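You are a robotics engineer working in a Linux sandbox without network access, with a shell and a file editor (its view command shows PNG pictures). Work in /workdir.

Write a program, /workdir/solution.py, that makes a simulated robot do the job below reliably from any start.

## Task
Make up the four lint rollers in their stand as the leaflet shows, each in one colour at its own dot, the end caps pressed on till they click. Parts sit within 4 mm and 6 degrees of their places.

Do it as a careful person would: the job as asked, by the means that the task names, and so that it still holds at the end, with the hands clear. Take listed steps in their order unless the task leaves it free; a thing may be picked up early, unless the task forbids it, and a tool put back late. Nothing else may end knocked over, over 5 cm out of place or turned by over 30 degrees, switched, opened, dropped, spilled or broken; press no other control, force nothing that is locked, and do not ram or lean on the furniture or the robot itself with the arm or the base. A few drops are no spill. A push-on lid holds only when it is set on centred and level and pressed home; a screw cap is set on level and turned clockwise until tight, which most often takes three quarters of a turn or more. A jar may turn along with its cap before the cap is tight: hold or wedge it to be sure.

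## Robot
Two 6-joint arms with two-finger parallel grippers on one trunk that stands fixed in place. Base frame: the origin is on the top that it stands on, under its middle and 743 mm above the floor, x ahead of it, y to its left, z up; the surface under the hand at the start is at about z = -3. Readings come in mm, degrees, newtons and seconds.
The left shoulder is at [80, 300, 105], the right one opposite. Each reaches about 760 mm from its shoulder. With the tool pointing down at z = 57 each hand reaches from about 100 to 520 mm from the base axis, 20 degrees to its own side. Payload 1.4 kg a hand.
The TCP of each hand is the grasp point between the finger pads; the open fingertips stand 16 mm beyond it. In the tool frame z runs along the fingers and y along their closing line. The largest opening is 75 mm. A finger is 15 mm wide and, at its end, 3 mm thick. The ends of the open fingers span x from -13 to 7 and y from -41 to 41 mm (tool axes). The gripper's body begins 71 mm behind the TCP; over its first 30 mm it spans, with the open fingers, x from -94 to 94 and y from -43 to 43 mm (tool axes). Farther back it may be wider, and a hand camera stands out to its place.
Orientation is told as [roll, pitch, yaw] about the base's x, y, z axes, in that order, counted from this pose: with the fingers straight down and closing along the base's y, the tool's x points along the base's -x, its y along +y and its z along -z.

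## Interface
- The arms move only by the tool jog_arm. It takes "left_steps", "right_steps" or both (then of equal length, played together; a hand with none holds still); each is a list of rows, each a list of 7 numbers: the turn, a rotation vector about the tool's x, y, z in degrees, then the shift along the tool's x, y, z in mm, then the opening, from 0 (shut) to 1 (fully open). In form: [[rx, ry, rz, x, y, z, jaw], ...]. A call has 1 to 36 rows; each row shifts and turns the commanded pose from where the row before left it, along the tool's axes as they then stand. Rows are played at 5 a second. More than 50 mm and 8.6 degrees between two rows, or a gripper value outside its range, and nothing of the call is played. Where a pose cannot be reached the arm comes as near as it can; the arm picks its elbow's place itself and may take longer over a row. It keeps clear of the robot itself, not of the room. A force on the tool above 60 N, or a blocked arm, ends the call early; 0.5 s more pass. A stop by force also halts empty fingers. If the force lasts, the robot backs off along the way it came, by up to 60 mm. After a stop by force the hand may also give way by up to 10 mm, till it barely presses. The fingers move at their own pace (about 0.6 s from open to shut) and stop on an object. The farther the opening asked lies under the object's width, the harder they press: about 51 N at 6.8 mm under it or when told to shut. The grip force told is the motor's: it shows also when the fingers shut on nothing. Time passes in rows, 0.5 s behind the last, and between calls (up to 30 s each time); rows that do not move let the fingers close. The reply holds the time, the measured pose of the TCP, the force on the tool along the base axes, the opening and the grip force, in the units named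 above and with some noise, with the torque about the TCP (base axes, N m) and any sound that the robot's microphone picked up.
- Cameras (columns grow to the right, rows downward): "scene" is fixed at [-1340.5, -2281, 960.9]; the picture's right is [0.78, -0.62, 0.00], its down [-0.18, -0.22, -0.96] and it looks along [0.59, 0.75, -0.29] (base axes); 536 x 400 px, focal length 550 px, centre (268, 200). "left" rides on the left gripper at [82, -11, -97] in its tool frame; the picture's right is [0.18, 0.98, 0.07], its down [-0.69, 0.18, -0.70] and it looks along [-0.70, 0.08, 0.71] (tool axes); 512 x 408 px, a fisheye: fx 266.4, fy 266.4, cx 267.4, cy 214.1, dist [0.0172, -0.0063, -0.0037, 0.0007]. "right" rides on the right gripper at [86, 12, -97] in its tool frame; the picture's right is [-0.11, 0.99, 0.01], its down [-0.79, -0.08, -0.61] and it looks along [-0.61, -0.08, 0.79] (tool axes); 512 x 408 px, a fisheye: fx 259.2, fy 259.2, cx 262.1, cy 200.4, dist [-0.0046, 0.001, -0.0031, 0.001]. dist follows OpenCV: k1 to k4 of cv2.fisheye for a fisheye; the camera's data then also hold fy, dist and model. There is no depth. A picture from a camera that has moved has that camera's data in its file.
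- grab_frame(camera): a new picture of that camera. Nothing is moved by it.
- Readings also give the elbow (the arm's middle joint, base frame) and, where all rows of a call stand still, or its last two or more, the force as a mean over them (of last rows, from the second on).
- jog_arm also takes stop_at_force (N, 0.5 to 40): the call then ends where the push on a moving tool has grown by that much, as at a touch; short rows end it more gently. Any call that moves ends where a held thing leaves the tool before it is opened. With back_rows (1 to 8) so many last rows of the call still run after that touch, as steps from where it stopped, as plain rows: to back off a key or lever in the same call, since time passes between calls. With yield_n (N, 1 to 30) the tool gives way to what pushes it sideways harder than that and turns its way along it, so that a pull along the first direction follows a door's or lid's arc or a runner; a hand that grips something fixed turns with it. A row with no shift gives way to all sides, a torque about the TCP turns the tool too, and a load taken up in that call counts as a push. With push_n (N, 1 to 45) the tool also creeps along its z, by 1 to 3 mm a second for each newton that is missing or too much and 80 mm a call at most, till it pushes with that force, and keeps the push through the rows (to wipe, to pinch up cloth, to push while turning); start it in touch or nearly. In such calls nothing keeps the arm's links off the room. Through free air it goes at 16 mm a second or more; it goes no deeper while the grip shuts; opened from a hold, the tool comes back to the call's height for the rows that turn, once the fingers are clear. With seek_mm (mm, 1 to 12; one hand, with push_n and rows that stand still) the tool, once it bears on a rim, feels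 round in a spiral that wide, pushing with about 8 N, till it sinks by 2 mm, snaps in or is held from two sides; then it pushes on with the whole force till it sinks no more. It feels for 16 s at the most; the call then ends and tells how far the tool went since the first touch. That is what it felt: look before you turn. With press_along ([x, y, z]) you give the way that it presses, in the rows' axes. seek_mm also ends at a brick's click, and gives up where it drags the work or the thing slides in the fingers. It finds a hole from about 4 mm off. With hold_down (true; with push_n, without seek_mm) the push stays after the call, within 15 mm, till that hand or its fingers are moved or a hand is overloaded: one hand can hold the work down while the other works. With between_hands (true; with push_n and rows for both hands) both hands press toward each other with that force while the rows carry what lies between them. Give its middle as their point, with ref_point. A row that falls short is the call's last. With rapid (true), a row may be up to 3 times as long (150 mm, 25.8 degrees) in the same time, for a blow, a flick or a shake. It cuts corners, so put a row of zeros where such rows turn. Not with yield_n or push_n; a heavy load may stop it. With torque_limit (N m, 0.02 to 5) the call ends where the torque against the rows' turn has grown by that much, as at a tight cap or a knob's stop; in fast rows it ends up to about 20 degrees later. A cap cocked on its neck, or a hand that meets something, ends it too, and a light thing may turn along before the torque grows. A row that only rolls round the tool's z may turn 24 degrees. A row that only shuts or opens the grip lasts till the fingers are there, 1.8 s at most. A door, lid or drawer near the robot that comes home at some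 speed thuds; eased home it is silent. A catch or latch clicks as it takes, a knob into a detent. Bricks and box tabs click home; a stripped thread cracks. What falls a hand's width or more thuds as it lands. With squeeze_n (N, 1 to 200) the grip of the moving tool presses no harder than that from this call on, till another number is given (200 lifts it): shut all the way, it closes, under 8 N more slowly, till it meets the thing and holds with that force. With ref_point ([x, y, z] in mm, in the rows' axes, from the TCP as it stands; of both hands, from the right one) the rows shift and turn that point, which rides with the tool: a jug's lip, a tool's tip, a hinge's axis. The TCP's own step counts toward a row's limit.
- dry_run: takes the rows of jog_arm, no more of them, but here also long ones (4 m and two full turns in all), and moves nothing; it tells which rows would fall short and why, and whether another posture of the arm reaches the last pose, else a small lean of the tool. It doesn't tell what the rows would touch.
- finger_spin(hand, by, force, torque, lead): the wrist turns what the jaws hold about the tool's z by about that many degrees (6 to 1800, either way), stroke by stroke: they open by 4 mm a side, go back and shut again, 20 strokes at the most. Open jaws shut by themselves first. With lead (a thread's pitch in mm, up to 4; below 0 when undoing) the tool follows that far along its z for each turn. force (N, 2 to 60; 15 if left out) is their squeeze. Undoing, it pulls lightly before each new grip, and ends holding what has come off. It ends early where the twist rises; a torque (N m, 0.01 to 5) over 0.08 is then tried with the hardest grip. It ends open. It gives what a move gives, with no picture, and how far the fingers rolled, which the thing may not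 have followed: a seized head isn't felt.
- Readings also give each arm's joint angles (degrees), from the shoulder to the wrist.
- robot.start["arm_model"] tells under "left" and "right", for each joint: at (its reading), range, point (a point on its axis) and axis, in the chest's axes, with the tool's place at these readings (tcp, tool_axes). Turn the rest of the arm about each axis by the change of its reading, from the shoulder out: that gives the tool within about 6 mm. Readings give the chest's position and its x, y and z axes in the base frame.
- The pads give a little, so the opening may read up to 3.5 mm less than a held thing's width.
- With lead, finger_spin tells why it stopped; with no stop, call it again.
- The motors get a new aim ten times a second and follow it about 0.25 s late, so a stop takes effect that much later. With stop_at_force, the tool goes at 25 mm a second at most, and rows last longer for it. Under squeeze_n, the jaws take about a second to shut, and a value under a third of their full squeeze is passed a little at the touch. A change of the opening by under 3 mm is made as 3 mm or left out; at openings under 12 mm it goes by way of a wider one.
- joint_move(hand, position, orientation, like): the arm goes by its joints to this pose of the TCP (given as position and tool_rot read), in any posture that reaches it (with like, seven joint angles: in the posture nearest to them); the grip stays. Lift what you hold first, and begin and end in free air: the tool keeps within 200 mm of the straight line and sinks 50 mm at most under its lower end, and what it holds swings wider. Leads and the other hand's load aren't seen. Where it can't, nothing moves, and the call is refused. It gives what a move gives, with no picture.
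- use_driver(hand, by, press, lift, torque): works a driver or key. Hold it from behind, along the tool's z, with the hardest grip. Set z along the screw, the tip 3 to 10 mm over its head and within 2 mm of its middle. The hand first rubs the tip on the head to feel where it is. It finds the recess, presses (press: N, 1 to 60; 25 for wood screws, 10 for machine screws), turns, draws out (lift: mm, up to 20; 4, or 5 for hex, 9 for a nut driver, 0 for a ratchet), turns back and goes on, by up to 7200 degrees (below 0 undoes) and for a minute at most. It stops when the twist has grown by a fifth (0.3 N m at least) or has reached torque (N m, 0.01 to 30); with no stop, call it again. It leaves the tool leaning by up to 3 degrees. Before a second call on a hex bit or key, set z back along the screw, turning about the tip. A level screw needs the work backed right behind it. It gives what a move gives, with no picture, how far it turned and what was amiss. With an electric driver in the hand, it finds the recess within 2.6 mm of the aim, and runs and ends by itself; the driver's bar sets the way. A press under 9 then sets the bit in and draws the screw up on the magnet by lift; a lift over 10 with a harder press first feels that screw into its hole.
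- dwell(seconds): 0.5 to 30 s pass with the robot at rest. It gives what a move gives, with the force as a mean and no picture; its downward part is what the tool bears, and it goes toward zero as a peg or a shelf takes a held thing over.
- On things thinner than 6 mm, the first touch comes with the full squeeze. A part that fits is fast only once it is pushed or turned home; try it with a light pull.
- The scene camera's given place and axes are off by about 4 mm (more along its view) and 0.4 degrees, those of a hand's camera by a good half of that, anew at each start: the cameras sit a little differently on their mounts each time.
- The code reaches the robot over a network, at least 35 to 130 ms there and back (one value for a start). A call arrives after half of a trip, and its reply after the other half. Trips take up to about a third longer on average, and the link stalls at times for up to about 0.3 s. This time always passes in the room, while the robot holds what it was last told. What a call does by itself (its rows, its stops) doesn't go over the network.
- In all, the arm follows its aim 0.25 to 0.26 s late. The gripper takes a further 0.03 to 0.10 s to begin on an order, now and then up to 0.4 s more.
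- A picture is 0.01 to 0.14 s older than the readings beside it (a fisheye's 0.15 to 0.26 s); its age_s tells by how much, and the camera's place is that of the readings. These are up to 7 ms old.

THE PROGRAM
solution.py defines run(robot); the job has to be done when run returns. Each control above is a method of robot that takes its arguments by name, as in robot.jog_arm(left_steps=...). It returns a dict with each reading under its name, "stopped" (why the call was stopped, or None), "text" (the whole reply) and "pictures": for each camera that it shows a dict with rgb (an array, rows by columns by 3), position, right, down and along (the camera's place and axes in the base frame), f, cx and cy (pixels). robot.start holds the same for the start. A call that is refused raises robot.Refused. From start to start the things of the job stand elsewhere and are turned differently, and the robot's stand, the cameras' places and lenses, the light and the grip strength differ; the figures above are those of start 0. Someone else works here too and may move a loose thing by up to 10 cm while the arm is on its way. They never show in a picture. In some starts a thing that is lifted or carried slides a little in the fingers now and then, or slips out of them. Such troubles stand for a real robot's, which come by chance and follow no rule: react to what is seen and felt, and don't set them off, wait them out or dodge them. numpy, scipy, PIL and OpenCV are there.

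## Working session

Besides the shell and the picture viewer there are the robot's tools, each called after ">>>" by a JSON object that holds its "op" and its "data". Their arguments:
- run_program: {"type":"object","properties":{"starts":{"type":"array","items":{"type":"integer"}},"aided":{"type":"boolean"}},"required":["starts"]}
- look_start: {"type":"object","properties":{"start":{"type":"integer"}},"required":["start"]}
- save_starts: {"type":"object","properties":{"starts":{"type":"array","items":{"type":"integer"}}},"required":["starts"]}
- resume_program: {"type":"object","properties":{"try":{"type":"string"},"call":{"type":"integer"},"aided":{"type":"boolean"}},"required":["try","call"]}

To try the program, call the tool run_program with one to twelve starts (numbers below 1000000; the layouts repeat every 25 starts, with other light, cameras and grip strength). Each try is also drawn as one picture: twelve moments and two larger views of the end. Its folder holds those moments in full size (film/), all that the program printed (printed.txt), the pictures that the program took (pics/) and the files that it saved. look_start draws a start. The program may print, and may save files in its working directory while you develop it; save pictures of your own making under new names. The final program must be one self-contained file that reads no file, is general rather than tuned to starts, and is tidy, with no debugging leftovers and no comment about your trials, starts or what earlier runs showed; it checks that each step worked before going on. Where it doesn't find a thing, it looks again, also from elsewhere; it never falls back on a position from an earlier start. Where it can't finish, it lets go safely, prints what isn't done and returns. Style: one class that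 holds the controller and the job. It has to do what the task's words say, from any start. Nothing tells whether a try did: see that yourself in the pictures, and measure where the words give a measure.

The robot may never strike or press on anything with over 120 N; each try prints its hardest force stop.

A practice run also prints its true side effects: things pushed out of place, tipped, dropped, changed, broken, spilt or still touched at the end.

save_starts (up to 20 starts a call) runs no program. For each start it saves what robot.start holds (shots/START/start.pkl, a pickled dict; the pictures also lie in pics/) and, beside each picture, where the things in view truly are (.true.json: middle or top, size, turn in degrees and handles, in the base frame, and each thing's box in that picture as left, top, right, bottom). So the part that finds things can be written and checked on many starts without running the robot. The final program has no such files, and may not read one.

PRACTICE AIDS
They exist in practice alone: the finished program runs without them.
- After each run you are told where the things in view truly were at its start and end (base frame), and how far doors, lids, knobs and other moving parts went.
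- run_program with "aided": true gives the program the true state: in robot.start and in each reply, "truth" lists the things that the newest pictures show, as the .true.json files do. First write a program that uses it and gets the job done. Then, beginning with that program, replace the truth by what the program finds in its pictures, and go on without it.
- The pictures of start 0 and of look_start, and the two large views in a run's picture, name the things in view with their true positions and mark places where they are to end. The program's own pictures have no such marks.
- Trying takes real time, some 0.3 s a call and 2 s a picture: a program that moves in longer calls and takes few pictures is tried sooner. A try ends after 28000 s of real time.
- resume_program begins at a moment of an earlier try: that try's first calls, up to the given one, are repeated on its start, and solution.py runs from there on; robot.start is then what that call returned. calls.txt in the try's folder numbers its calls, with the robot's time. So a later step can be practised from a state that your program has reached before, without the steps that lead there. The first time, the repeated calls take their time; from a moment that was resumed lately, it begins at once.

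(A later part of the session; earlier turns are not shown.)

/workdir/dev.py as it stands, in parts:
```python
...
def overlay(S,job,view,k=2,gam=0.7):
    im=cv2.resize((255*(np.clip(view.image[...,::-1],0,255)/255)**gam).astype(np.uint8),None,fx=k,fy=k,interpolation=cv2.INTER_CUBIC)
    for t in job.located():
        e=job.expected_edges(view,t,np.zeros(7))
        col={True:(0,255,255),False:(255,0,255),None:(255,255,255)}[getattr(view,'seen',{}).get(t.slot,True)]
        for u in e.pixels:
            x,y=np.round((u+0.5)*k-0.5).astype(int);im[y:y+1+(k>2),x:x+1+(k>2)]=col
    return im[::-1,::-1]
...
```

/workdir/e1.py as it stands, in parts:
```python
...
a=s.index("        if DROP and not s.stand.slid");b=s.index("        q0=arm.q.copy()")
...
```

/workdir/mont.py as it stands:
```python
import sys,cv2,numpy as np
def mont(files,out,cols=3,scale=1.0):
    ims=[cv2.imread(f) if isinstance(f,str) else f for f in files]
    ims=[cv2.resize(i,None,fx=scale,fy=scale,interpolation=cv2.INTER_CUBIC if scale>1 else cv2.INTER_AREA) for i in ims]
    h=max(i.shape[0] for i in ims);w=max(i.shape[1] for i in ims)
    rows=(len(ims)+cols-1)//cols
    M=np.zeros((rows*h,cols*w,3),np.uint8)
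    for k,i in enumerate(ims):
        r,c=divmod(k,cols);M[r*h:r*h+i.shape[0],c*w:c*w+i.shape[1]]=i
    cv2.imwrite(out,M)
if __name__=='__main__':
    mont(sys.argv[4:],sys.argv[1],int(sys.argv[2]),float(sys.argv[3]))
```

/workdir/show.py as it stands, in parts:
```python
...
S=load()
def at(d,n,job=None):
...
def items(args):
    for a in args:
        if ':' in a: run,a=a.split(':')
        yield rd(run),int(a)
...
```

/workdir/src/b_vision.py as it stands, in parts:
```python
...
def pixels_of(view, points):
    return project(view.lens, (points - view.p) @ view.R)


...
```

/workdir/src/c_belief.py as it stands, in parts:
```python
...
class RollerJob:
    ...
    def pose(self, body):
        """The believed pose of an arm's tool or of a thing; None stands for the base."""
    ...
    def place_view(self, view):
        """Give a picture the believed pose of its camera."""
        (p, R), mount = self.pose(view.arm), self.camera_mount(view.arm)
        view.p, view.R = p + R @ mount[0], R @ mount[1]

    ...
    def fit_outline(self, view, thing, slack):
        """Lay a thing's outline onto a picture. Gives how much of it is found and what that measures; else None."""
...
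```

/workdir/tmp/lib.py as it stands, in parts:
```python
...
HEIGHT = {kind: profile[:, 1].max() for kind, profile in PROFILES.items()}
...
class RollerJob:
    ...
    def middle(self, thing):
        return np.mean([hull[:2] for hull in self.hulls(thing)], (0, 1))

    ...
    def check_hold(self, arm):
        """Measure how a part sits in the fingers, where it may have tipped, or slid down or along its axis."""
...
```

```bash
cd /workdir && cat src/c_belief.py
```

```text
# ---------------------------------------------------------------------------------------------------- the job

# The filter holds both arms' errors, the bench's height, the kit's scale and then six values for each thing.
BENCH, SCALE = 2 * len(ARM_ERRORS), 2 * len(ARM_ERRORS) + 1

# How much a thing may shift and turn when it is brushed, by how it rests.
GIVE = {"standing": [2, 2, 0.02, 0.02, 0.02, 0.7], "lying": [2, 2, 0.7, 0.7, 0.7, 1.5],
        "held": [1.5, 0.3, 1.5, 0.5, 3, 0.5], "socketed": [0.5, 0.5, 0.05, 0.8, 0.8, 0],
        "threaded": [0.5, 0.5, 0.1, 0.5, 0.5, 0]}
LANDING = {"standing": [1.5, 1.5, 9, 0.02, 0.02, 0], "lying": [3, 3, 2, 1.5, 1.5, 2],
           "socketed": [0.8, 0.8, 2, 1.2, 1.2, 0], "threaded": [0.6, 0.6, 2, 0.5, 0.5, 0]}

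# For each kind of part, in the leaflet's order: the height of its seat, how far above that it starts to engage, how
# much lower it is surely in, how much higher it arrives, how well it has to be lined up, how far it may slide down by
# itself, how far the fingers back off from it, how hard they hold it and what it weighs.
ORDER = ("handle", "ring", "core", "refill", "cap")
DISCS = ("ring", "cap")
SEAT_HEIGHT = dict(zip(ORDER, (11.8, 91, 101.5, 101.3, 205.2)))
ENTRY = dict(zip(ORDER, (29.4, 120, 109.5, 99.9, 5.8)))
ENTERED = dict(zip(ORDER, (6.8, 4.5, 4.5, 4.5, 2.4)))
ARRIVAL = dict(zip(ORDER, (22, 22, 18, 28, 18)))
LINE_UP = dict(zip(ORDER, (1.2, 1.1, 1.1, 0.7, 0.9)))
SLIDES = dict(zip(ORDER, ([0, 10, 16], [10, 20, 30, 40, 50, 65, 80], [0, 20, 40, 60], [0, 20, 40, 60], [0])))
BACK_OFF = dict(zip(ORDER, (50, 50, 65, 65, 35)))
SQUEEZE = dict(zip(ORDER, (35, 30, 25, 18, 30)))
WEIGHT = dict(zip(ORDER, (0.3, 0.12, 0.3, 0.3, 0.12)))
PUSHES = np.arange(4, 53, 4.0)
GRASP_ROOM, RELEASE_ROOM, ELBOW_ROOM, LIFT, BERTH, WORK_WIDTH = 22, 16, 132, 46, 32, 1240
EASY, SETBACKS = 2.2, 16

# The first pictures: the arm's swing to its own side, the tool's reach and height, its tilt and its turn.
SURVEY = ((0, 310, 160, 0, 15), (33, 290, 160, 0, -20), (35, 185, 160, 0, 5), (-3, 175, 160, 0, 15),
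          (-42, 175, 160, 0, 0), (-72, 200, 160, 0, -10), (-70, 300, 160, 0, -15), (-58, 370, 165, 5, 25),
          (-38, 280, 160, 0, -15), (-30, 270, 225, 22, 10), (-24, 380, 170, 8, 20))
SEARCH = [(x, y, 0) for y in (120, 280, -30, -190, 400, -380, -540) for x in (120, 280, 440, 590)
          if x < 500 or y > 0]

# Directions in the tool frame in which a hand camera sees past its own fingers.
GLANCES = unit(np.array([[-0.45, 0, 1], [-0.45, -0.45, 1], [-0.45, 0.45, 1], [-0.9, 0, 1]]))


class RollerJob:
    """Controls both arms, keeps track of the parts and makes up the rollers."""

    def __init__(self, robot):
        self.robot = robot
        self.reading = robot.start
        self.random = np.random.default_rng(0)
        self.arms = {}
        for index, hand in enumerate(SIDE):
            p, R = self.read_pose(hand)
            picture = robot.start["pictures"][hand]
            axes = Rotation.from_matrix(np.column_stack([picture[key] for key in ("right", "down", "along")]))
            self.arms[hand] = Record(
                kind="arm", hand=hand, slot=index * len(ARM_ERRORS), errors=ARM_ERRORS.copy(), held=None,
                mount=(R.T @ (picture["position"] - p), R.T @ axes.as_matrix()), q=joint_angles(AS_READ[hand], p, R),
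                opening=FULL_OPENING, jaw=FULL_OPENING, aim=None, command=None, slack=np.zeros(6), watched=None,
                palettes=[], failures=[], lag=LAG.copy(), lag_covariance=LAG_SPREAD[:, None] ** 2 * np.eye(4))
        self.bench, self.scale, self.clicked, self.attempt = -3.0, 1.0, False, None
        self.covariance = np.diag(np.r_[ARM_SPREAD, ARM_SPREAD, 6, 0.06] ** 2)
        self.things, self.boxes, self.trays, self.stand = [], [], [], None
        self.bare, self.foreign = np.zeros((2,) + BENCH_GRID.shape[:2], np.float32)

    # ------------------------------------------------------------------------------------------ what is believed

    def read_pose(self, hand):
        R = Rotation.from_euler("xyz", self.reading[hand + "_tool_rot"], degrees=True).as_matrix()
        return np.array(self.reading[hand + "_position"]), R @ TOOL_DOWN

    def take_reading(self, reading):
        """Adopt a reply's readings. What was known of an arm's errors in its last posture fades as it moves."""
        self.reading = reading
        for arm in self.arms.values():
            q = joint_angles(AS_READ[arm.hand], *self.read_pose(arm.hand))
            moved = np.where(np.abs(q - arm.q).max() > 0.15, q - arm.q, 0)
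            kept, span = np.exp(-length(moved) / 10), slice(arm.slot + PLAY.start, arm.slot + STRAY.stop)
            arm.errors[PLAY.start:STRAY.stop] *= kept
            self.covariance[span] *= kept
            self.covariance[:, span] *= kept
            self.doubt(arm, np.sqrt(1 - kept ** 2))
            arm.slack = np.clip(arm.slack + moved / 0.13, -1, 1)
            arm.q, arm.opening = q, reading[arm.hand + "_opening"]

    def doubt(self, arm, times):
        """Become less sure of the errors that an arm has in its present posture."""
        span = slice(arm.slot + PLAY.start, arm.slot + STRAY.stop)
        self.covariance[span, span] += np.diag(ARM_SPREAD[PLAY.start:STRAY.stop] * times) ** 2

    @staticmethod
    def error_weights(arm, q):
        """How much each of an arm's joint errors counts in a posture."""
        torques = gravity_torques(arm_chain(arm, q))
        backlash = np.clip(torques * [0, 0, 0, 16, 16, 16] - arm.slack, -1, 1)
        return np.array([np.ones(6), torques, backlash, np.ones(6)])

    def joint_errors(self, arm, q):
        return np.sum(self.error_weights(arm, q) * arm.errors[:PLAY.stop].reshape(4, 6), 0)

    def pose(self, body):
        """The believed pose of an arm's tool or of a thing; None stands for the base."""
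        if body is None:
            return np.zeros(3), np.eye(3)
        if body.kind == "arm":
            chain = arm_chain(body, self.posture(body))
            return chain.p, chain.R
        p, R = self.pose(body.parent)
        return p + R @ body.p, R @ body.R

    @staticmethod
    def camera_mount(arm):
        error = arm.errors[MOUNT]
        return arm.mount[0] + error[:3], rotation(error[3:]) @ arm.mount[1]

    def place_view(self, view):
        """Give a picture the believed pose of its camera."""
        (p, R), mount = self.pose(view.arm), self.camera_mount(view.arm)
        view.p, view.R = p + R @ mount[0], R @ mount[1]

    def sensitivity(self, body, point):
        """How a point on an arm's tool or on a thing shifts and turns with each value of the filter."""
        if body is None:
            return np.zeros((6, len(self.covariance)))
        if body.kind == "arm":
            M = self.sensitivity(None, point)
            jacobian = arm_jacobian(arm_chain(body, self.posture(body)), point)
            M[:, body.slot:body.slot + PLAY.stop] = np.tile(jacobian, 4) * self.error_weights(body, body.q).ravel()
            M[:3, body.slot + STRAY.start:body.slot + STRAY.stop] = np.eye(3)
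            M[:, body.slot + BASE.start:body.slot + BASE.stop] = twist_map(SHOULDER[body.hand], np.eye(3), point)
            return M
        M = self.sensitivity(body.parent, point)
        M[:, body.slot:body.slot + 6] = twist_map(self.pose(body)[0], self.pose(body.parent)[1], point)
        return M

    def seen_sensitivity(self, view, thing):
        """The same for a thing as a camera sees it, with the kit's scale as a seventh row."""
        point, mount = self.pose(thing)[0], view.arm.slot + MOUNT.start
        M = self.sensitivity(thing, point) - self.sensitivity(view.arm, point)
        M[:, mount:mount + 6] -= twist_map(view.p, self.pose(view.arm)[1], point)
        return np.vstack([M, np.eye(len(self.covariance))[SCALE]])

    def forget(self, slot, spread):
        span = slice(slot, slot + len(spread))
        self.covariance[span] = self.covariance[:, span] = 0
        self.covariance[span, span] = np.diag(np.square(spread))

    @staticmethod
    def give(thing):
        """The ways, as columns, in which a thing may shift and turn by itself; a held one turns about the TCP."""
        return twist_map(thing.p * (thing.rest != "held"), np.eye(3), thing.p) * GIVE[thing.rest]

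    def loosen(self, thing, times=1.0):
        span = slice(thing.slot, thing.slot + 6)
        self.covariance[span, span] += self.give(thing) @ self.give(thing).T * times ** 2

    def surprise(self, H, miss, noise):
        return miss @ np.linalg.solve(H @ self.covariance @ H.T + noise, miss)

    def correct(self, H, miss, noise):
        """One step of the Kalman filter."""
        gain = np.linalg.solve(H @ self.covariance @ H.T + noise, H @ self.covariance).T
        step = gain @ miss
        self.covariance -= gain @ H @ self.covariance
        self.covariance = (self.covariance + self.covariance.T) / 2
        self.bench += step[BENCH]
        self.scale += step[SCALE]
        for arm in self.arms.values():
            arm.errors += step[arm.slot:arm.slot + len(ARM_ERRORS)]
        for thing in self.things:
            thing.p = thing.p + step[thing.slot:thing.slot + 3]
            thing.R = rotation(step[thing.slot + 3:thing.slot + 6]) @ thing.R

    def put(self, thing, rest, parent, p, R, spread):
        """Believe that a thing rests this way on a parent, at about this pose in the base frame."""
        origin, axes = self.pose(parent)
        thing.rest, thing.parent, thing.p, thing.R, thing.missed = rest, parent, axes.T @ (p - origin), axes.T @ R, 0
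        thing.seat, thing.home = None, False
        self.forget(thing.slot, spread)
        if rest == "standing":
            H = np.zeros((1, len(self.covariance)))
            H[0, thing.slot + 2], H[0, BENCH] = 1, -1
            self.correct(H, np.array([self.bench - thing.p[2]]), np.array([[0.01]]))

    def add_thing(self, kind, colour):
        thing = Record(kind=kind, colour=colour, slot=len(self.covariance), rest=None, parent=None, p=np.zeros(3),
                       R=np.eye(3), seat=None, home=False, missed=0, last_place=None)
        self.covariance = np.pad(self.covariance, (0, 6))
        self.things.append(thing)
        return thing

    def located(self):
        """The things whose place is known; the rollers' parts are lost along with their stand."""
        return [thing for thing in self.things if thing.rest and (self.stand.rest or not thing.seat)]

    # ------------------------------------------------------------------------------------------ seeing

    def visible(self, view, thing, points):
        """Which points of a thing neither the robot nor another thing hides in a picture."""
        clear = sample(view.lit, pixels_of(view, points), cv2.INTER_NEAREST) > 0
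        for arm in self.arms.values():
            p, R = self.pose(arm)
            for corners in gripper_pieces(arm.opening):
                clear &= ~hidden_by_piece(corners, (view.p - p) @ R, (points - p) @ R, 0 if thing is arm.held else 2)
            balls = HAND_BALLS[:0] if arm is view.arm else gripper_balls(0, arm.mount[0])[:-2 * len(FINGER_BALLS)]
            centres, radii = arm_balls(arm, self.posture(arm)[None], balls)
            clear &= ~hidden_by_balls(centres[0], radii, view.p, points)
        for centre, R, half in self.boxes:
            eye, local = (view.p - centre) @ R + X * half, (points - centre) @ R + X * half
            crossing = eye + (local - eye) * eye[0] / (eye[0] - local[:, :1])
            clear &= (local[:, 0] * eye[0] > 0) | (np.abs(crossing) > half).any(1)
        for other in self.located():
            if other is not thing:
                p, R = self.pose(other)
                eye, local = (view.p - p) @ R / self.scale, (points - p) @ R / self.scale
                for profile, place, _ in solids_of(other):
                    half = profile.max(0) * [1, 0.5]
                    near = clear & hidden_by_balls((place + Z * half[1])[None], length(half) + 9, eye, local)
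                    if near.any():
                        clear[near] = ~hidden_by_solid(profile, eye - place, local[near] - place)
        return clear

    def expected_edges(self, view, thing, change=np.zeros(7)):
        """The visible outline of a thing whose pose and scale are changed a little, and how it moves with them."""
        p, R = self.pose(thing)
        p, R, scale = p + change[:3], rotation(change[3:6]) @ R, self.scale + change[6]
        eye, rows = (view.p - p) @ R / scale, []
        for profile, place, tint in solids_of(thing):
            spacing = max(1.6, length(eye - place - Z * profile[:, 1].mean()) * 3 / view.lens["f"])
            points, tangents, outward, creases = outline(profile, eye - place, spacing, tint == "grey")
            across = unit(np.cross(tangents, points + place - eye))
            across *= np.sign(np.sum(across * outward, 1))[:, None]
            open_view = ~hidden_by_solid(profile, eye - place, points + 0.15 * across)
            rows.append(np.column_stack([(points + place) @ R.T * scale + p, tangents @ R.T, across @ R.T, creases,
                                         np.full(len(points), TINTS.index(tint))])[open_view])
        rows = np.vstack(rows)
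        whole = len(rows)
        rows = rows[self.visible(view, thing, rows[:, :3])]
        points = rows[:, :3]
        pixels = pixels_of(view, points)
        rates = np.stack([(pixels_of(view, points + 0.01 * axis) - pixels) / 0.01 for axis in (X, Y, Z)], -1)
        normals = unit(np.einsum("nij,nj->ni", rates, rows[:, 3:6]))[:, ::-1] * [1, -1]
        normals *= np.sign(np.einsum("ni,nij,nj->n", normals, rates, rows[:, 6:9]))[:, None]
        pull = np.einsum("ni,nij->nj", normals, rates)
        jacobian = np.column_stack([pull, np.cross(points - p, pull) * DEGREE, np.sum(pull * (points - p), 1) / scale])
        return Record(points=points, pixels=pixels, normals=normals, jacobian=jacobian, creases=rows[:, 9] > 0,
                      tints=rows[:, 10].astype(int), share=len(rows) / max(whole, 1))

    def fit_outline(self, view, thing, slack):
        """Lay a thing's outline onto a picture. Gives how much of it is found and what that measures; else None."""
        H = self.seen_sensitivity(view, thing)
        give = H[:, thing.slot:thing.slot + 6] @ self.give(thing) * slack
        values, vectors = np.linalg.eigh(H @ self.covariance @ H.T + give @ give.T)
        root = 1.5 * vectors * np.sqrt(np.maximum(values, 0))
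        change = np.zeros(7)
        for attempt in range(4):
            edge = self.expected_edges(view, thing, root @ change)
            if len(edge.pixels) < 14:
                return None
            jacobian = edge.jacobian @ root
            reach = 3 if attempt else int(np.clip(2 * np.percentile(length(jacobian), 90), 3, 30))
            offsets, merit = edge_candidates(view, edge, reach)
            offsets += (jacobian @ change)[:, None]
            starts = change + np.vstack([np.zeros(7), self.random.normal(0, 0.7, (2 * reach - 6, 7))])
< truncated lines 263-266 >
...change - before)).max() < 1.5:
                break
        found = weights > 0.17
        precision = weights * found / 0.3 ** 2 * min(1, 50 / max(found.sum(), 1))
        girth, heights = length(edge.jacobian[:, :3]), edge.points @ self.pose(thing)[1][:, 2]
        flaws = [0.2 * ~edge.creases, 0.15 * edge.normals, 0.03 * girth, 0.002 * girth * (heights - heights.mean())]
        A = np.column_stack([edge.jacobian, offsets, *flaws])
        normal = A.T * precision @ A + np.diag([0] * 8 + [1] * 5)
        normal -= normal[:, 8:] @ np.linalg.solve(normal[8:, 8:], normal[8:])
        values, vectors = np.linalg.eigh(normal[:7, :7])
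        values, vectors = values[values > 1e-4], vectors[:, values > 1e-4]
        rows = (vectors * np.sqrt(values)).T
        floor = rows * [0.1, 0.1, 0.1, 0.05, 0.05, 0.05, 0.002]
        support = min(found.mean(), 2 * np.mean(found & own_paint(view, edge, offsets - jacobian @ before)))
        return Record(support=support, count=found.sum(), share=edge.share, edge=edge, found=found,
                      measurement=(rows @ H, vectors.T @ normal[:7, 7] / np.sqrt(values),
                                   np.eye(len(rows)) + floor @ floor.T))

    def track(self, view, thing, slack):
        """Refine the belief by a thing's outline. True if it is seen, False if it is missing, None if out of view.

        The slack tells how far the thing may have shifted; with much of it, a clear outline is believed anywhere.
        """
        self.place_view(view)
        p, R = self.pose(thing)
        ends = np.array([p + R @ (place + Z * height) * self.scale for profile, place, _ in solids_of(thing)
                         for height in np.linspace(0, profile[:, 1].max(), 4)])
        in_view = sample(view.lit, pixels_of(view, ends)).any() and length(ends - view.p).min() < 520
        fit = in_view and self.fit_outline(view, thing, slack)
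        if not fit or (fit.share < 0.25 and (len(fit.found) < 24 or fit.support < 0.62 or slack > 1)):
            return None
        H, miss, noise = fit.measurement
        if fit.support < 0.45 or fit.count < 12 or self.surprise(H, miss, noise) > 30:
            afar = thing.rest == "held" and thing is not view.arm.held
            if afar or slack < 1 or fit.support < 0.62 or fit.share < 0.45 or fit.count < 23:
                painted = thing.colour in COLOURS and own_paint(view, self.expected_edges(view, thing)).mean() > 0.5
                return None if fit.share < 0.6 or len(fit.found) < 30 or painted else False
            self.loosen(thing, slack)
        self.correct(H, miss, noise * max(1, self.surprise(H, miss, noise) / 12) ** 2)
        return True

    def picture(self, arm):
        view = develop(self.robot.grab_frame(camera=arm.hand)["pictures"][arm.hand], self.camera_mount(arm),
                       arm.opening, arm.palettes)
        view.arm, view.reading, view.slack = arm, self.reading, arm.slack
        self.place_view(view)
        return view

    def study(self, view):
        """Track all things in a picture, those that are best known first, and note what was seen of each.

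        Where several are off their places, it may be the camera that is. What is off even so has shifted by itself.
        """
        things = sorted(self.located(), key=lambda thing: np.trace(self.covariance[thing.slot:, thing.slot:][:3, :3]))
        view.seen = {thing.slot: self.track(view, thing, 0.3) for thing in things}
        if sum(view.seen[thing.slot] is False and not thing.missed for thing in things) >= 2:
            self.doubt(view.arm, 7)
            if self.stand.rest:
                self.loosen(self.stand)
            things.sort(key=lambda thing: not view.seen[thing.slot])
            view.seen = {thing.slot: self.track(view, thing, 0.3) for thing in things}
        for thing in self.located():
            seen = view.seen[thing.slot] = view.seen[thing.slot] or self.track(view, thing, 3)
            thing.missed = 0 if seen else thing.missed + (seen is False)
        for thing in self.located()[::-1]:
            carried = [view.seen[other.slot] for other in self.located() if other.parent is thing]
            if True in carried:
                view.seen[thing.slot], thing.missed = True, 0
            elif False in carried and view.seen[thing.slot] is None:
                thing.missed += 1
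        self.place_view(view)
        return view

    def look(self, arm):
        return self.study(self.picture(arm))

    def revisit(self, views):
        """Yield earlier pictures, each with the arms believed to stand as they then did."""
        now, slacks = self.reading, [arm.slack for arm in self.arms.values()]
        for view in views:
            self.take_reading(view.reading)
            view.arm.slack = view.slack
            self.place_view(view)
            yield view
        self.take_reading(now)
        for arm, slack in zip(self.arms.values(), slacks):
            arm.slack = slack

    # ------------------------------------------------------------------------------------------ finding the parts

    def rough_calibration(self, views):
        """Find the arms' joint offsets and the bench's height from the coloured discs that several pictures show."""
        blobs = [blob for view in views for blob in round_blobs(view)]
        arms = list(self.arms.values())
        for tolerance in (40, 15):
            groups = [best for best, *_ in gather_blobs(blobs, self.bench, tolerance).values() if len(best.blobs) > 1]
            if len(groups) < 3:
                return
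            heights = np.array([group.place[2] - self.bench for group in groups])
            sights = {arm.hand: [] for arm in arms}
            for view in self.revisit(views):
                q = view.arm.q + self.joint_errors(view.arm, view.arm.q) - view.arm.errors[OFFSET]
                sights[view.arm.hand] += [[i, *q, *view.arm.mount[1] @ pixel_rays(view.lens, blob.centre)]
                                          for i, group in enumerate(groups) for blob in group.blobs
                                          if blob.view is view]

            def misses(x):
                places = np.column_stack([x[19:].reshape(-1, 2), heights + x[18]])
                out = [[(x[18] + 3) / 6]]
                for arm, errors in zip(arms, x[:18].reshape(2, 9)):
                    rows = np.array(sights[arm.hand]).reshape(-1, 10)
                    chain = arm_chain(arm, rows[:, 1:7] + errors[:6])
                    lines = np.einsum("ni,nij->nj", places[rows[:, 0].astype(int)] - chain.p, chain.R)
                    out += [(unit(lines - arm.mount[0] - errors[6:]) - rows[:, 7:]).ravel() / 0.006,
                            errors / np.r_[ARM_SPREAD[OFFSET], ARM_SPREAD[MOUNT][:3]]]
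                return np.concatenate(out)

            start = np.r_[np.zeros(18), self.bench, np.ravel([group.place[:2] for group in groups])]
            x = least_squares(misses, start, loss="soft_l1", f_scale=1.5, x_scale="jac", max_nfev=60).x
            self.bench = x[18]
            for arm, errors in zip(arms, x[:18].reshape(2, 9)):
                arm.errors[OFFSET], arm.errors[MOUNT][:3] = errors[:6], errors[6:]
                if len(sights[arm.hand]) > 10:
                    self.forget(arm.slot, np.minimum(ARM_SPREAD[OFFSET], 0.5))
            list(self.revisit(views))
        self.forget(BENCH, [2.0])

    def find_stand(self, views, groups):
        """Place the stand by its row of four dots; the sockets are on the side where its plate is wider."""
        dots = row_of_dots(groups)
        if dots is None:
            return
        middle = dots.mean(0)
        along = unit(np.linalg.svd(dots - middle)[2][0] * [1, 1, 0])
        shares, _ = tint_shares(views, middle[2])
        plate = [on_map(shares["bench"], dots + side * 40 * np.cross(Z, along)) for side in (1, -1)]
        along *= 1 if plate[0].sum() > plate[1].sum() else -1
        if self.stand.order is None:
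            self.scale = np.ptp(dots @ along) / (3 * SOCKET_PITCH)
            self.forget(SCALE, [0.01])
        self.stand.order = [COLOURS[i] for i in np.argsort(dots @ along)]
        R = np.column_stack([along, np.cross(Z, along), Z])
        foot = middle * [1, 1, 0] + Z * self.bench - R[:, 1] * DOT_ROW * self.scale
        self.put(self.stand, "standing", None, foot, R, [3, 3, 9, 0.02, 0.02, 1])

    def confirm(self, thing, rest, p, R, views):
        """Try a place for a missing thing, and keep it only if its outline shows there in the pictures."""
        tilt = 5 if thing.kind in DISCS else 1.7
        spread = [3, 3, 9, 0.02, 0.02, 0] if rest == "standing" else [4, 4, 2, tilt, tilt, tilt]
        self.put(thing, rest, None, p, R, spread)
        nearest = sorted(views, key=lambda view: length(view.p - p))[:8]
        fits = [self.fit_outline(view, thing, 0) for view in self.revisit(nearest)]
        supports = [fit.support for fit in fits if fit and fit.share > 0.5]
        needed = 0.55 if thing.kind == "handle" else 0.85 if thing.colour == "grey" and len(supports) == 1 else 0.65
        foreign = thing.kind != "handle" and on_map(self.foreign, p[None])[0] > 0.35
        if foreign or not supports or np.median(supports) < needed:
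            thing.rest = None
        return bool(thing.rest)

    def vacant(self, place):
        """Whether a place lies in the robot's part of the bench and is taken by nothing that is known."""
        point = place[None] * [1, 1, 0] + Z * (self.bench + 5)
        shapes = [entry for arm in self.arms.values() for entry in self.surroundings(arm).shapes]
        return abs(place[1]) < WORK_WIDTH / 2 and all(distance(point, *shape)[0] > 8 for distance, shape, _ in shapes
                                                      if not any(shape is tray for tray in self.trays))

    def missing(self, *kinds):
        return [thing for thing in self.things if not thing.rest and (thing.kind in kinds or not kinds)]

    def find_handles(self, views):
        """Look for handles at the height at which they lie on their tray, and then on the bench."""
        for height in self.bench + np.array([25, 12]) * self.scale:
            shares = self.missing("handle") and tint_shares(views, height)[0]
            for thing in self.missing("handle"):
                line = lying_handle(shares[thing.colour], self.scale)
                if line:
                    self.confirm(thing, "lying", line[0] + Z * height, align(Z, line[1]), views)

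    def find_tubes(self, views):
        """Look for cores and refills that stand, and then for those that have fallen over."""
        for kind, foot in upright_tubes(views, self.bench, self.scale) if self.missing("core", "refill") else []:
            if self.missing(kind) and self.vacant(foot):
                self.confirm(self.missing(kind)[0], "standing", foot, np.eye(3), views)
        for thing in self.missing("core", "refill"):
            for foot, axis in lying_tubes(views, thing.kind, self.bench, self.scale):
                if self.vacant(foot + 50 * axis) and self.confirm(thing, "lying", foot, align(Z, axis), views):
                    break

    def find_discs(self, views, groups):
        """Give rings and caps the places of their blobs. As they can look alike, the best attested go first."""
        claims = [(thing, group) for thing in self.missing(*DISCS)
                  for group in groups.get((thing.kind, thing.colour), [])]
        for thing, group in sorted(claims, key=lambda claim: -len(claim[1].blobs)):
            foot = group.place * [1, 1, 0] + Z * self.bench
            if thing.rest or any(length(self.pose(other)[0] - foot) < 22 for other in self.located()):
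                continue
            top = self.top_side(thing, group.place, Z, sorted(views, key=lambda view: length(view.p - foot))[:8])
            if top[2] != (1 if thing.kind == "ring" else -1):
                self.confirm(thing, "standing", foot, np.eye(3), views)

    def top_side(self, disc, middle, axis, views):
        """The direction along a disc's axis that leads away from the face with the hole; zero if none is seen."""
        votes = 0
        for view in self.revisit(views):
            facing = unit(view.p - middle) @ axis
            face = (middle + np.sign(facing) * axis * HEIGHT[disc.kind] / 2
                    + DISC_MIDDLE @ align(Z, axis).T[:2] * RADIUS[disc.kind])
            if self.visible(view, disc, face[::5, ::5].reshape(-1, 3)).all():
                votes += facing ** 3 * (-2 if shows_hole(view, pixels_of(view, face)) else 1)
        return axis * np.sign(votes)

    def find_tumbled(self, thing, views):
        """Look for a coloured part that may lean, lie on something, stand on its rim or be upside down."""
        known = [hull for other in self.located() for hull in self.hulls(other)]
        for cell in peaks(cv2.GaussianBlur(tint_shares(views, self.bench + 15)[0][thing.colour], (0, 0), 5), 0.4)[:8]:
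            start = BENCH_GRID[cell] + Z * (self.bench + 15)
            showing = [view for view in self.revisit(sorted(views, key=lambda view: length(view.p - start))[:8])
                       if self.visible(view, thing, start[None])[0]]
            if len(showing) < 3 or any(cylinder_distance(start, *hull) < 0 for hull in known):
                continue
            middle, axis = tumbled_pose(showing, thing, start, self.bench, self.scale, self.random)
            axis = self.top_side(thing, middle, axis, showing) if thing.kind == "cap" else axis
            foot = middle - axis * HEIGHT[thing.kind] / 2 * self.scale
            apart = all(cylinder_distance(middle, *hull) > 0 for hull in known)
            if axis.any() and apart and self.confirm(thing, "lying", foot, align(Z, axis), showing):
                return

    def find_missing(self, views):
        """Search pictures for all things whose place isn't known; gives those that are found."""
        sought = self.missing()
        groups = gather_blobs([blob for view in self.revisit(views) for blob in round_blobs(view)], self.bench, 12)
        if not self.stand.rest:
            self.find_stand(views, groups)
        self.find_handles(views)
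        self.find_tubes(views)
        self.find_discs(views, groups)
        for thing in self.missing("handle", *DISCS):
            self.find_tumbled(thing, views)
        return [thing for thing in sought if thing.rest]

    def locate_missing(self, views):
        """Find what is missing in some pictures, and measure it in each."""
        found = self.find_missing(views)
        for view in self.revisit(views):
            for thing in found:
                self.track(view, thing, 0)

    def list_parts(self):
        self.stand = self.add_thing("stand", "black")
        self.stand.order, self.stand.slid = None, False
        for kind in ORDER:
            for colour in COLOURS:
                self.add_thing(kind, "grey" if kind in ("core", "refill") else colour)
```

```bash
cd /workdir && cat show.py | head -40; OMP_NUM_THREADS=1 K=1.6 C=2 timeout 200 python show.py 032_30:496 032_30:497 032_30:503 032_30:504
```

```text
"""show.py run:n ... : overlays of logged pictures (after studying them); run like 022_0; a bare n keeps the run"""
from dev import *
from mont import mont
import os
S=load()
def at(d,n,job=None):
    fs=sorted(glob.glob(d+'/v*.pkl'));f=min(fs,key=lambda f:abs(int(f[-8:-4])-n))
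    st,h,pic=pickle.load(open(f,'rb'));j=S.RollerJob.__new__(S.RollerJob);vars(j).update(upgrade(st));j.robot=S.Record(grab_frame=lambda camera:{'pictures':{camera:pic}})
    if not hasattr(j.arms[h],'palettes'):
        import t1
        job=job or t1.setup(d if os.path.exists(d+'/log.pkl') else rd('017_1'))[1]
        for k in j.arms: j.arms[k].palettes=getattr(job.arms[k],'palettes',[])
    for a in j.arms.values(): vars(a).setdefault('failures',[])
    return j,j.picture(j.arms[h])
def rd(x): return glob.glob('/workdir/runs/'+(x.replace('_','_start') if '_' in x else x+'*'))[0]
def items(args):
    for a in args:
        if ':' in a: run,a=a.split(':')
        yield rd(run),int(a)
if __name__=='__main__':
    k=float(os.environ.get('K',1.5));ims=[]
    for d,n in items(sys.argv[1:]):
        j,v=at(d,n);j.study(v);im=overlay(S,j,v,k)[int(float(os.environ.get('TOP',100))*k):].copy();cv2.putText(im,str(n),(5,20),0,0.7,(0,0,255),2);ims.append(im)
    mont(ims,'tmp/a.png',min(len(ims),int(os.environ.get('C',2))),1)
```

View /workdir/tmp/a.png

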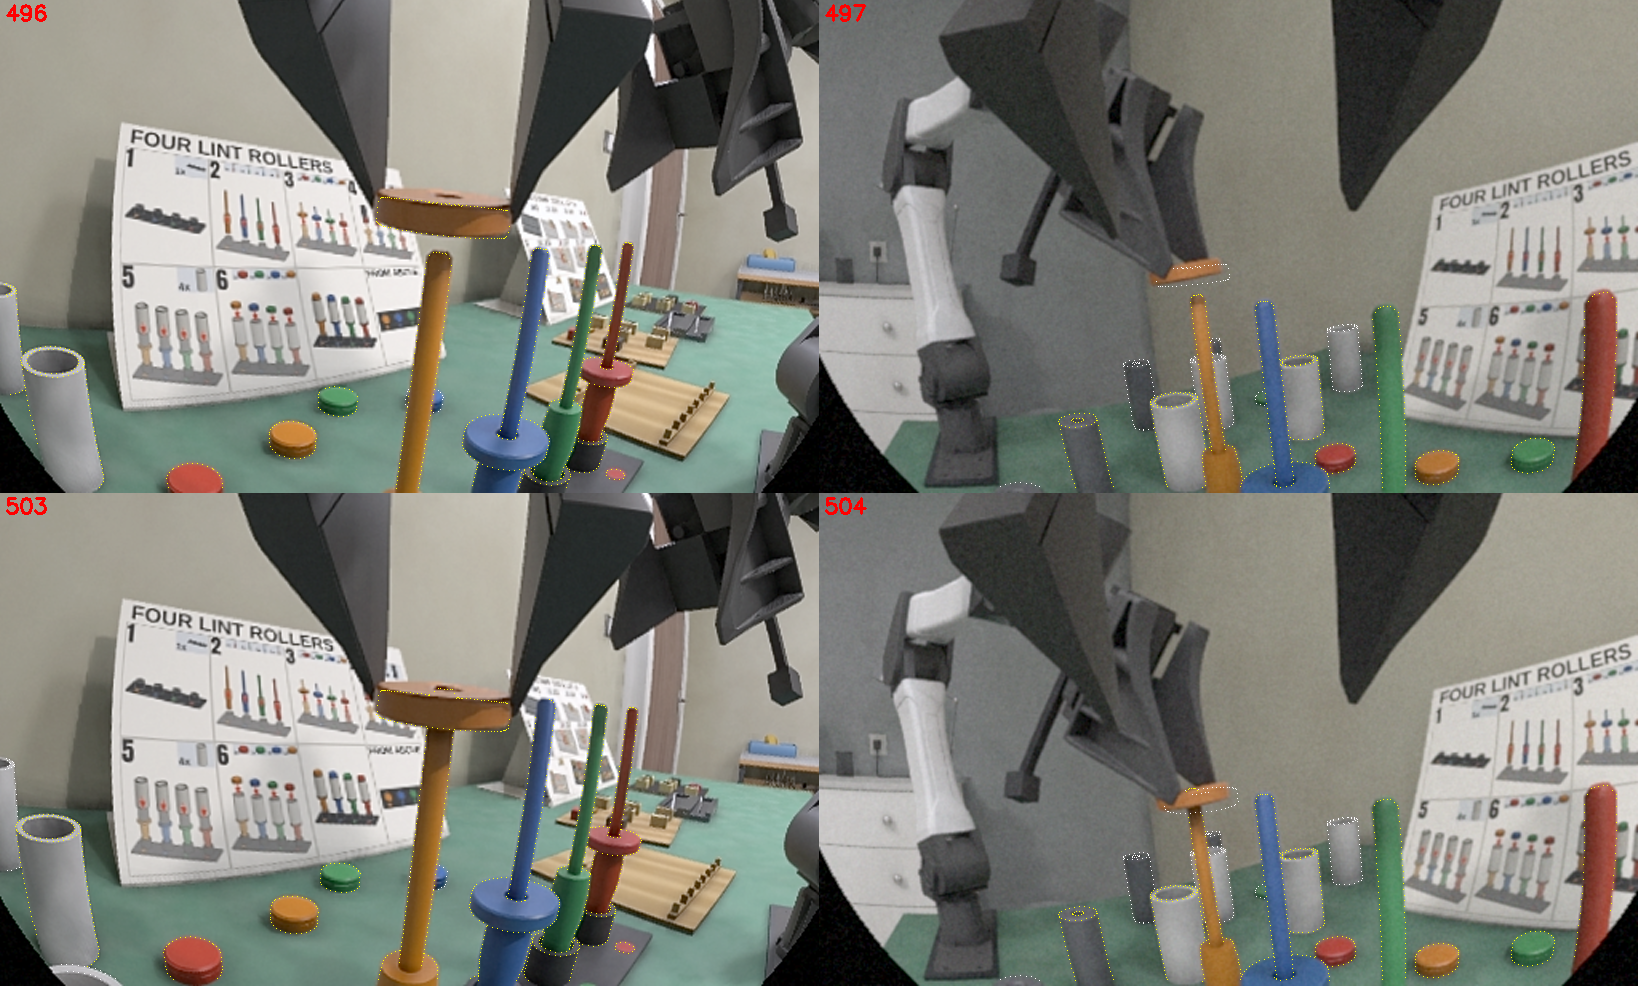

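```bash
cd /workdir && cat > t92.py <<'EOF'
"""t92.py run n : replay check_hold on a logged picture"""
from show import *
import copy
ims=[]
for d,n in items(sys.argv[1:]):
    j,v=at(d,n);arm=v.arm;t=arm.held
    def crop(lbl):
        j.place_view(v);v.seen={t.slot:True};k=4;im=overlay(S,j,v,k);c=(S.pixels_of(v,j.middle(t)[None])[0]*k).astype(int)
        im=im[max(c[1]-130,0):c[1]+130,max(c[0]-230,0):c[0]+230].copy();cv2.putText(im,lbl,(5,20),0,0.7,(0,0,255),2);ims.append(im)
    crop('%d before'%n)
    p0=t.p.copy()
    places=[t.p]+[t.p-way*s for way in (t.R[:,2],j.pose(arm)[1][2]) for s in np.arange(5,0.15*S.HEIGHT[t.kind]+10,5)]
    for sl in (0,.5,1.5,3):
        o=[]
        for p in places:
            t.p=p;f=j.fit_outline(v,t,sl);o.append((round(f.support,2),len(f.found)) if f else None)
        print(n,sl,o)
    t.p=p0
    j.still_picture=lambda a:v
    j.check_hold(arm);print(p0,t.p,t.R[:,2]);crop('after')
mont(ims,'tmp/a.png',2,1)
EOF
OMP_NUM_THREADS=1 timeout 200 python t92.py 032_30:488 493 507
```

```text
488 0 [(np.float64(0.91), 104), (np.float64(0.92), 107), (np.float64(0.0), 92), (np.float64(0.92), 107), (np.float64(0.0), 92)]
488 0.5 [(np.float64(0.91), 104), (np.float64(0.92), 107), (np.float64(0.0), 93), (np.float64(0.92), 107), (np.float64(0.0), 92)]
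488 1.5 [(np.float64(0.91), 104), (np.float64(0.91), 106), (np.float64(0.39), 104), (np.float64(0.91), 106), (np.float64(0.6), 121)]
488 3 [(np.float64(0.91), 104), (np.float64(0.91), 106), (np.float64(0.89), 103), (np.float64(0.92), 106), (np.float64(0.89), 103)]
[ 5.39  0.14 18.38] [ 5.17  0.18 18.24] [-0.69 -0.01 -0.72]
493 0 [(np.float64(0.54), 104), (np.float64(0.25), 106), (np.float64(0.32), 111), (np.float64(0.25), 106), (np.float64(0.32), 111)]
493 0.5 [(np.float64(0.83), 104), (np.float64(0.4), 104), (np.float64(0.38), 107), (np.float64(0.48), 104), (np.float64(0.37), 107)]
493 1.5 [(np.float64(0.82), 100), (np.float64(0.8), 100), (np.float64(0.82), 109), (np.float64(0.64), 105), (np.float64(0.83), 108)]
493 3 [(np.float64(0.79), 100), (np.float64(0.83), 109), (np.float64(0.58), 90), (np.float64(0.83), 109), (np.float64(0.79), 108)]
[ 5.17  0.18 18.24] [ 6.84  0.14 23.5 ] [-0.81 -0.01 -0.59]
507 0 [(np.float64(0.72), 99), (np.float64(0.04), 104), (np.float64(0.0), 104), (np.float64(0.04), 104), (np.float64(0.0), 104)]
507 0.5 [(np.float64(0.74), 99), (np.float64(0.36), 101), (np.float64(0.0), 104), (np.float64(0.37), 107), (np.float64(0.0), 104)]
507 1.5 [(np.float64(0.75), 97), (np.float64(0.77), 95), (np.float64(0.35), 102), (np.float64(0.74), 99), (np.float64(0.36), 101)]
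507 3 [(np.float64(0.8), 99), (np.float64(0.74), 102), (np.float64(0.86), 97), (np.float64(0.78), 95), (np.float64(0.8), 98)]
[ 6.56  0.09 23.84] [ 6.97  0.14 23.33] [-0.81  0.   -0.59]
```

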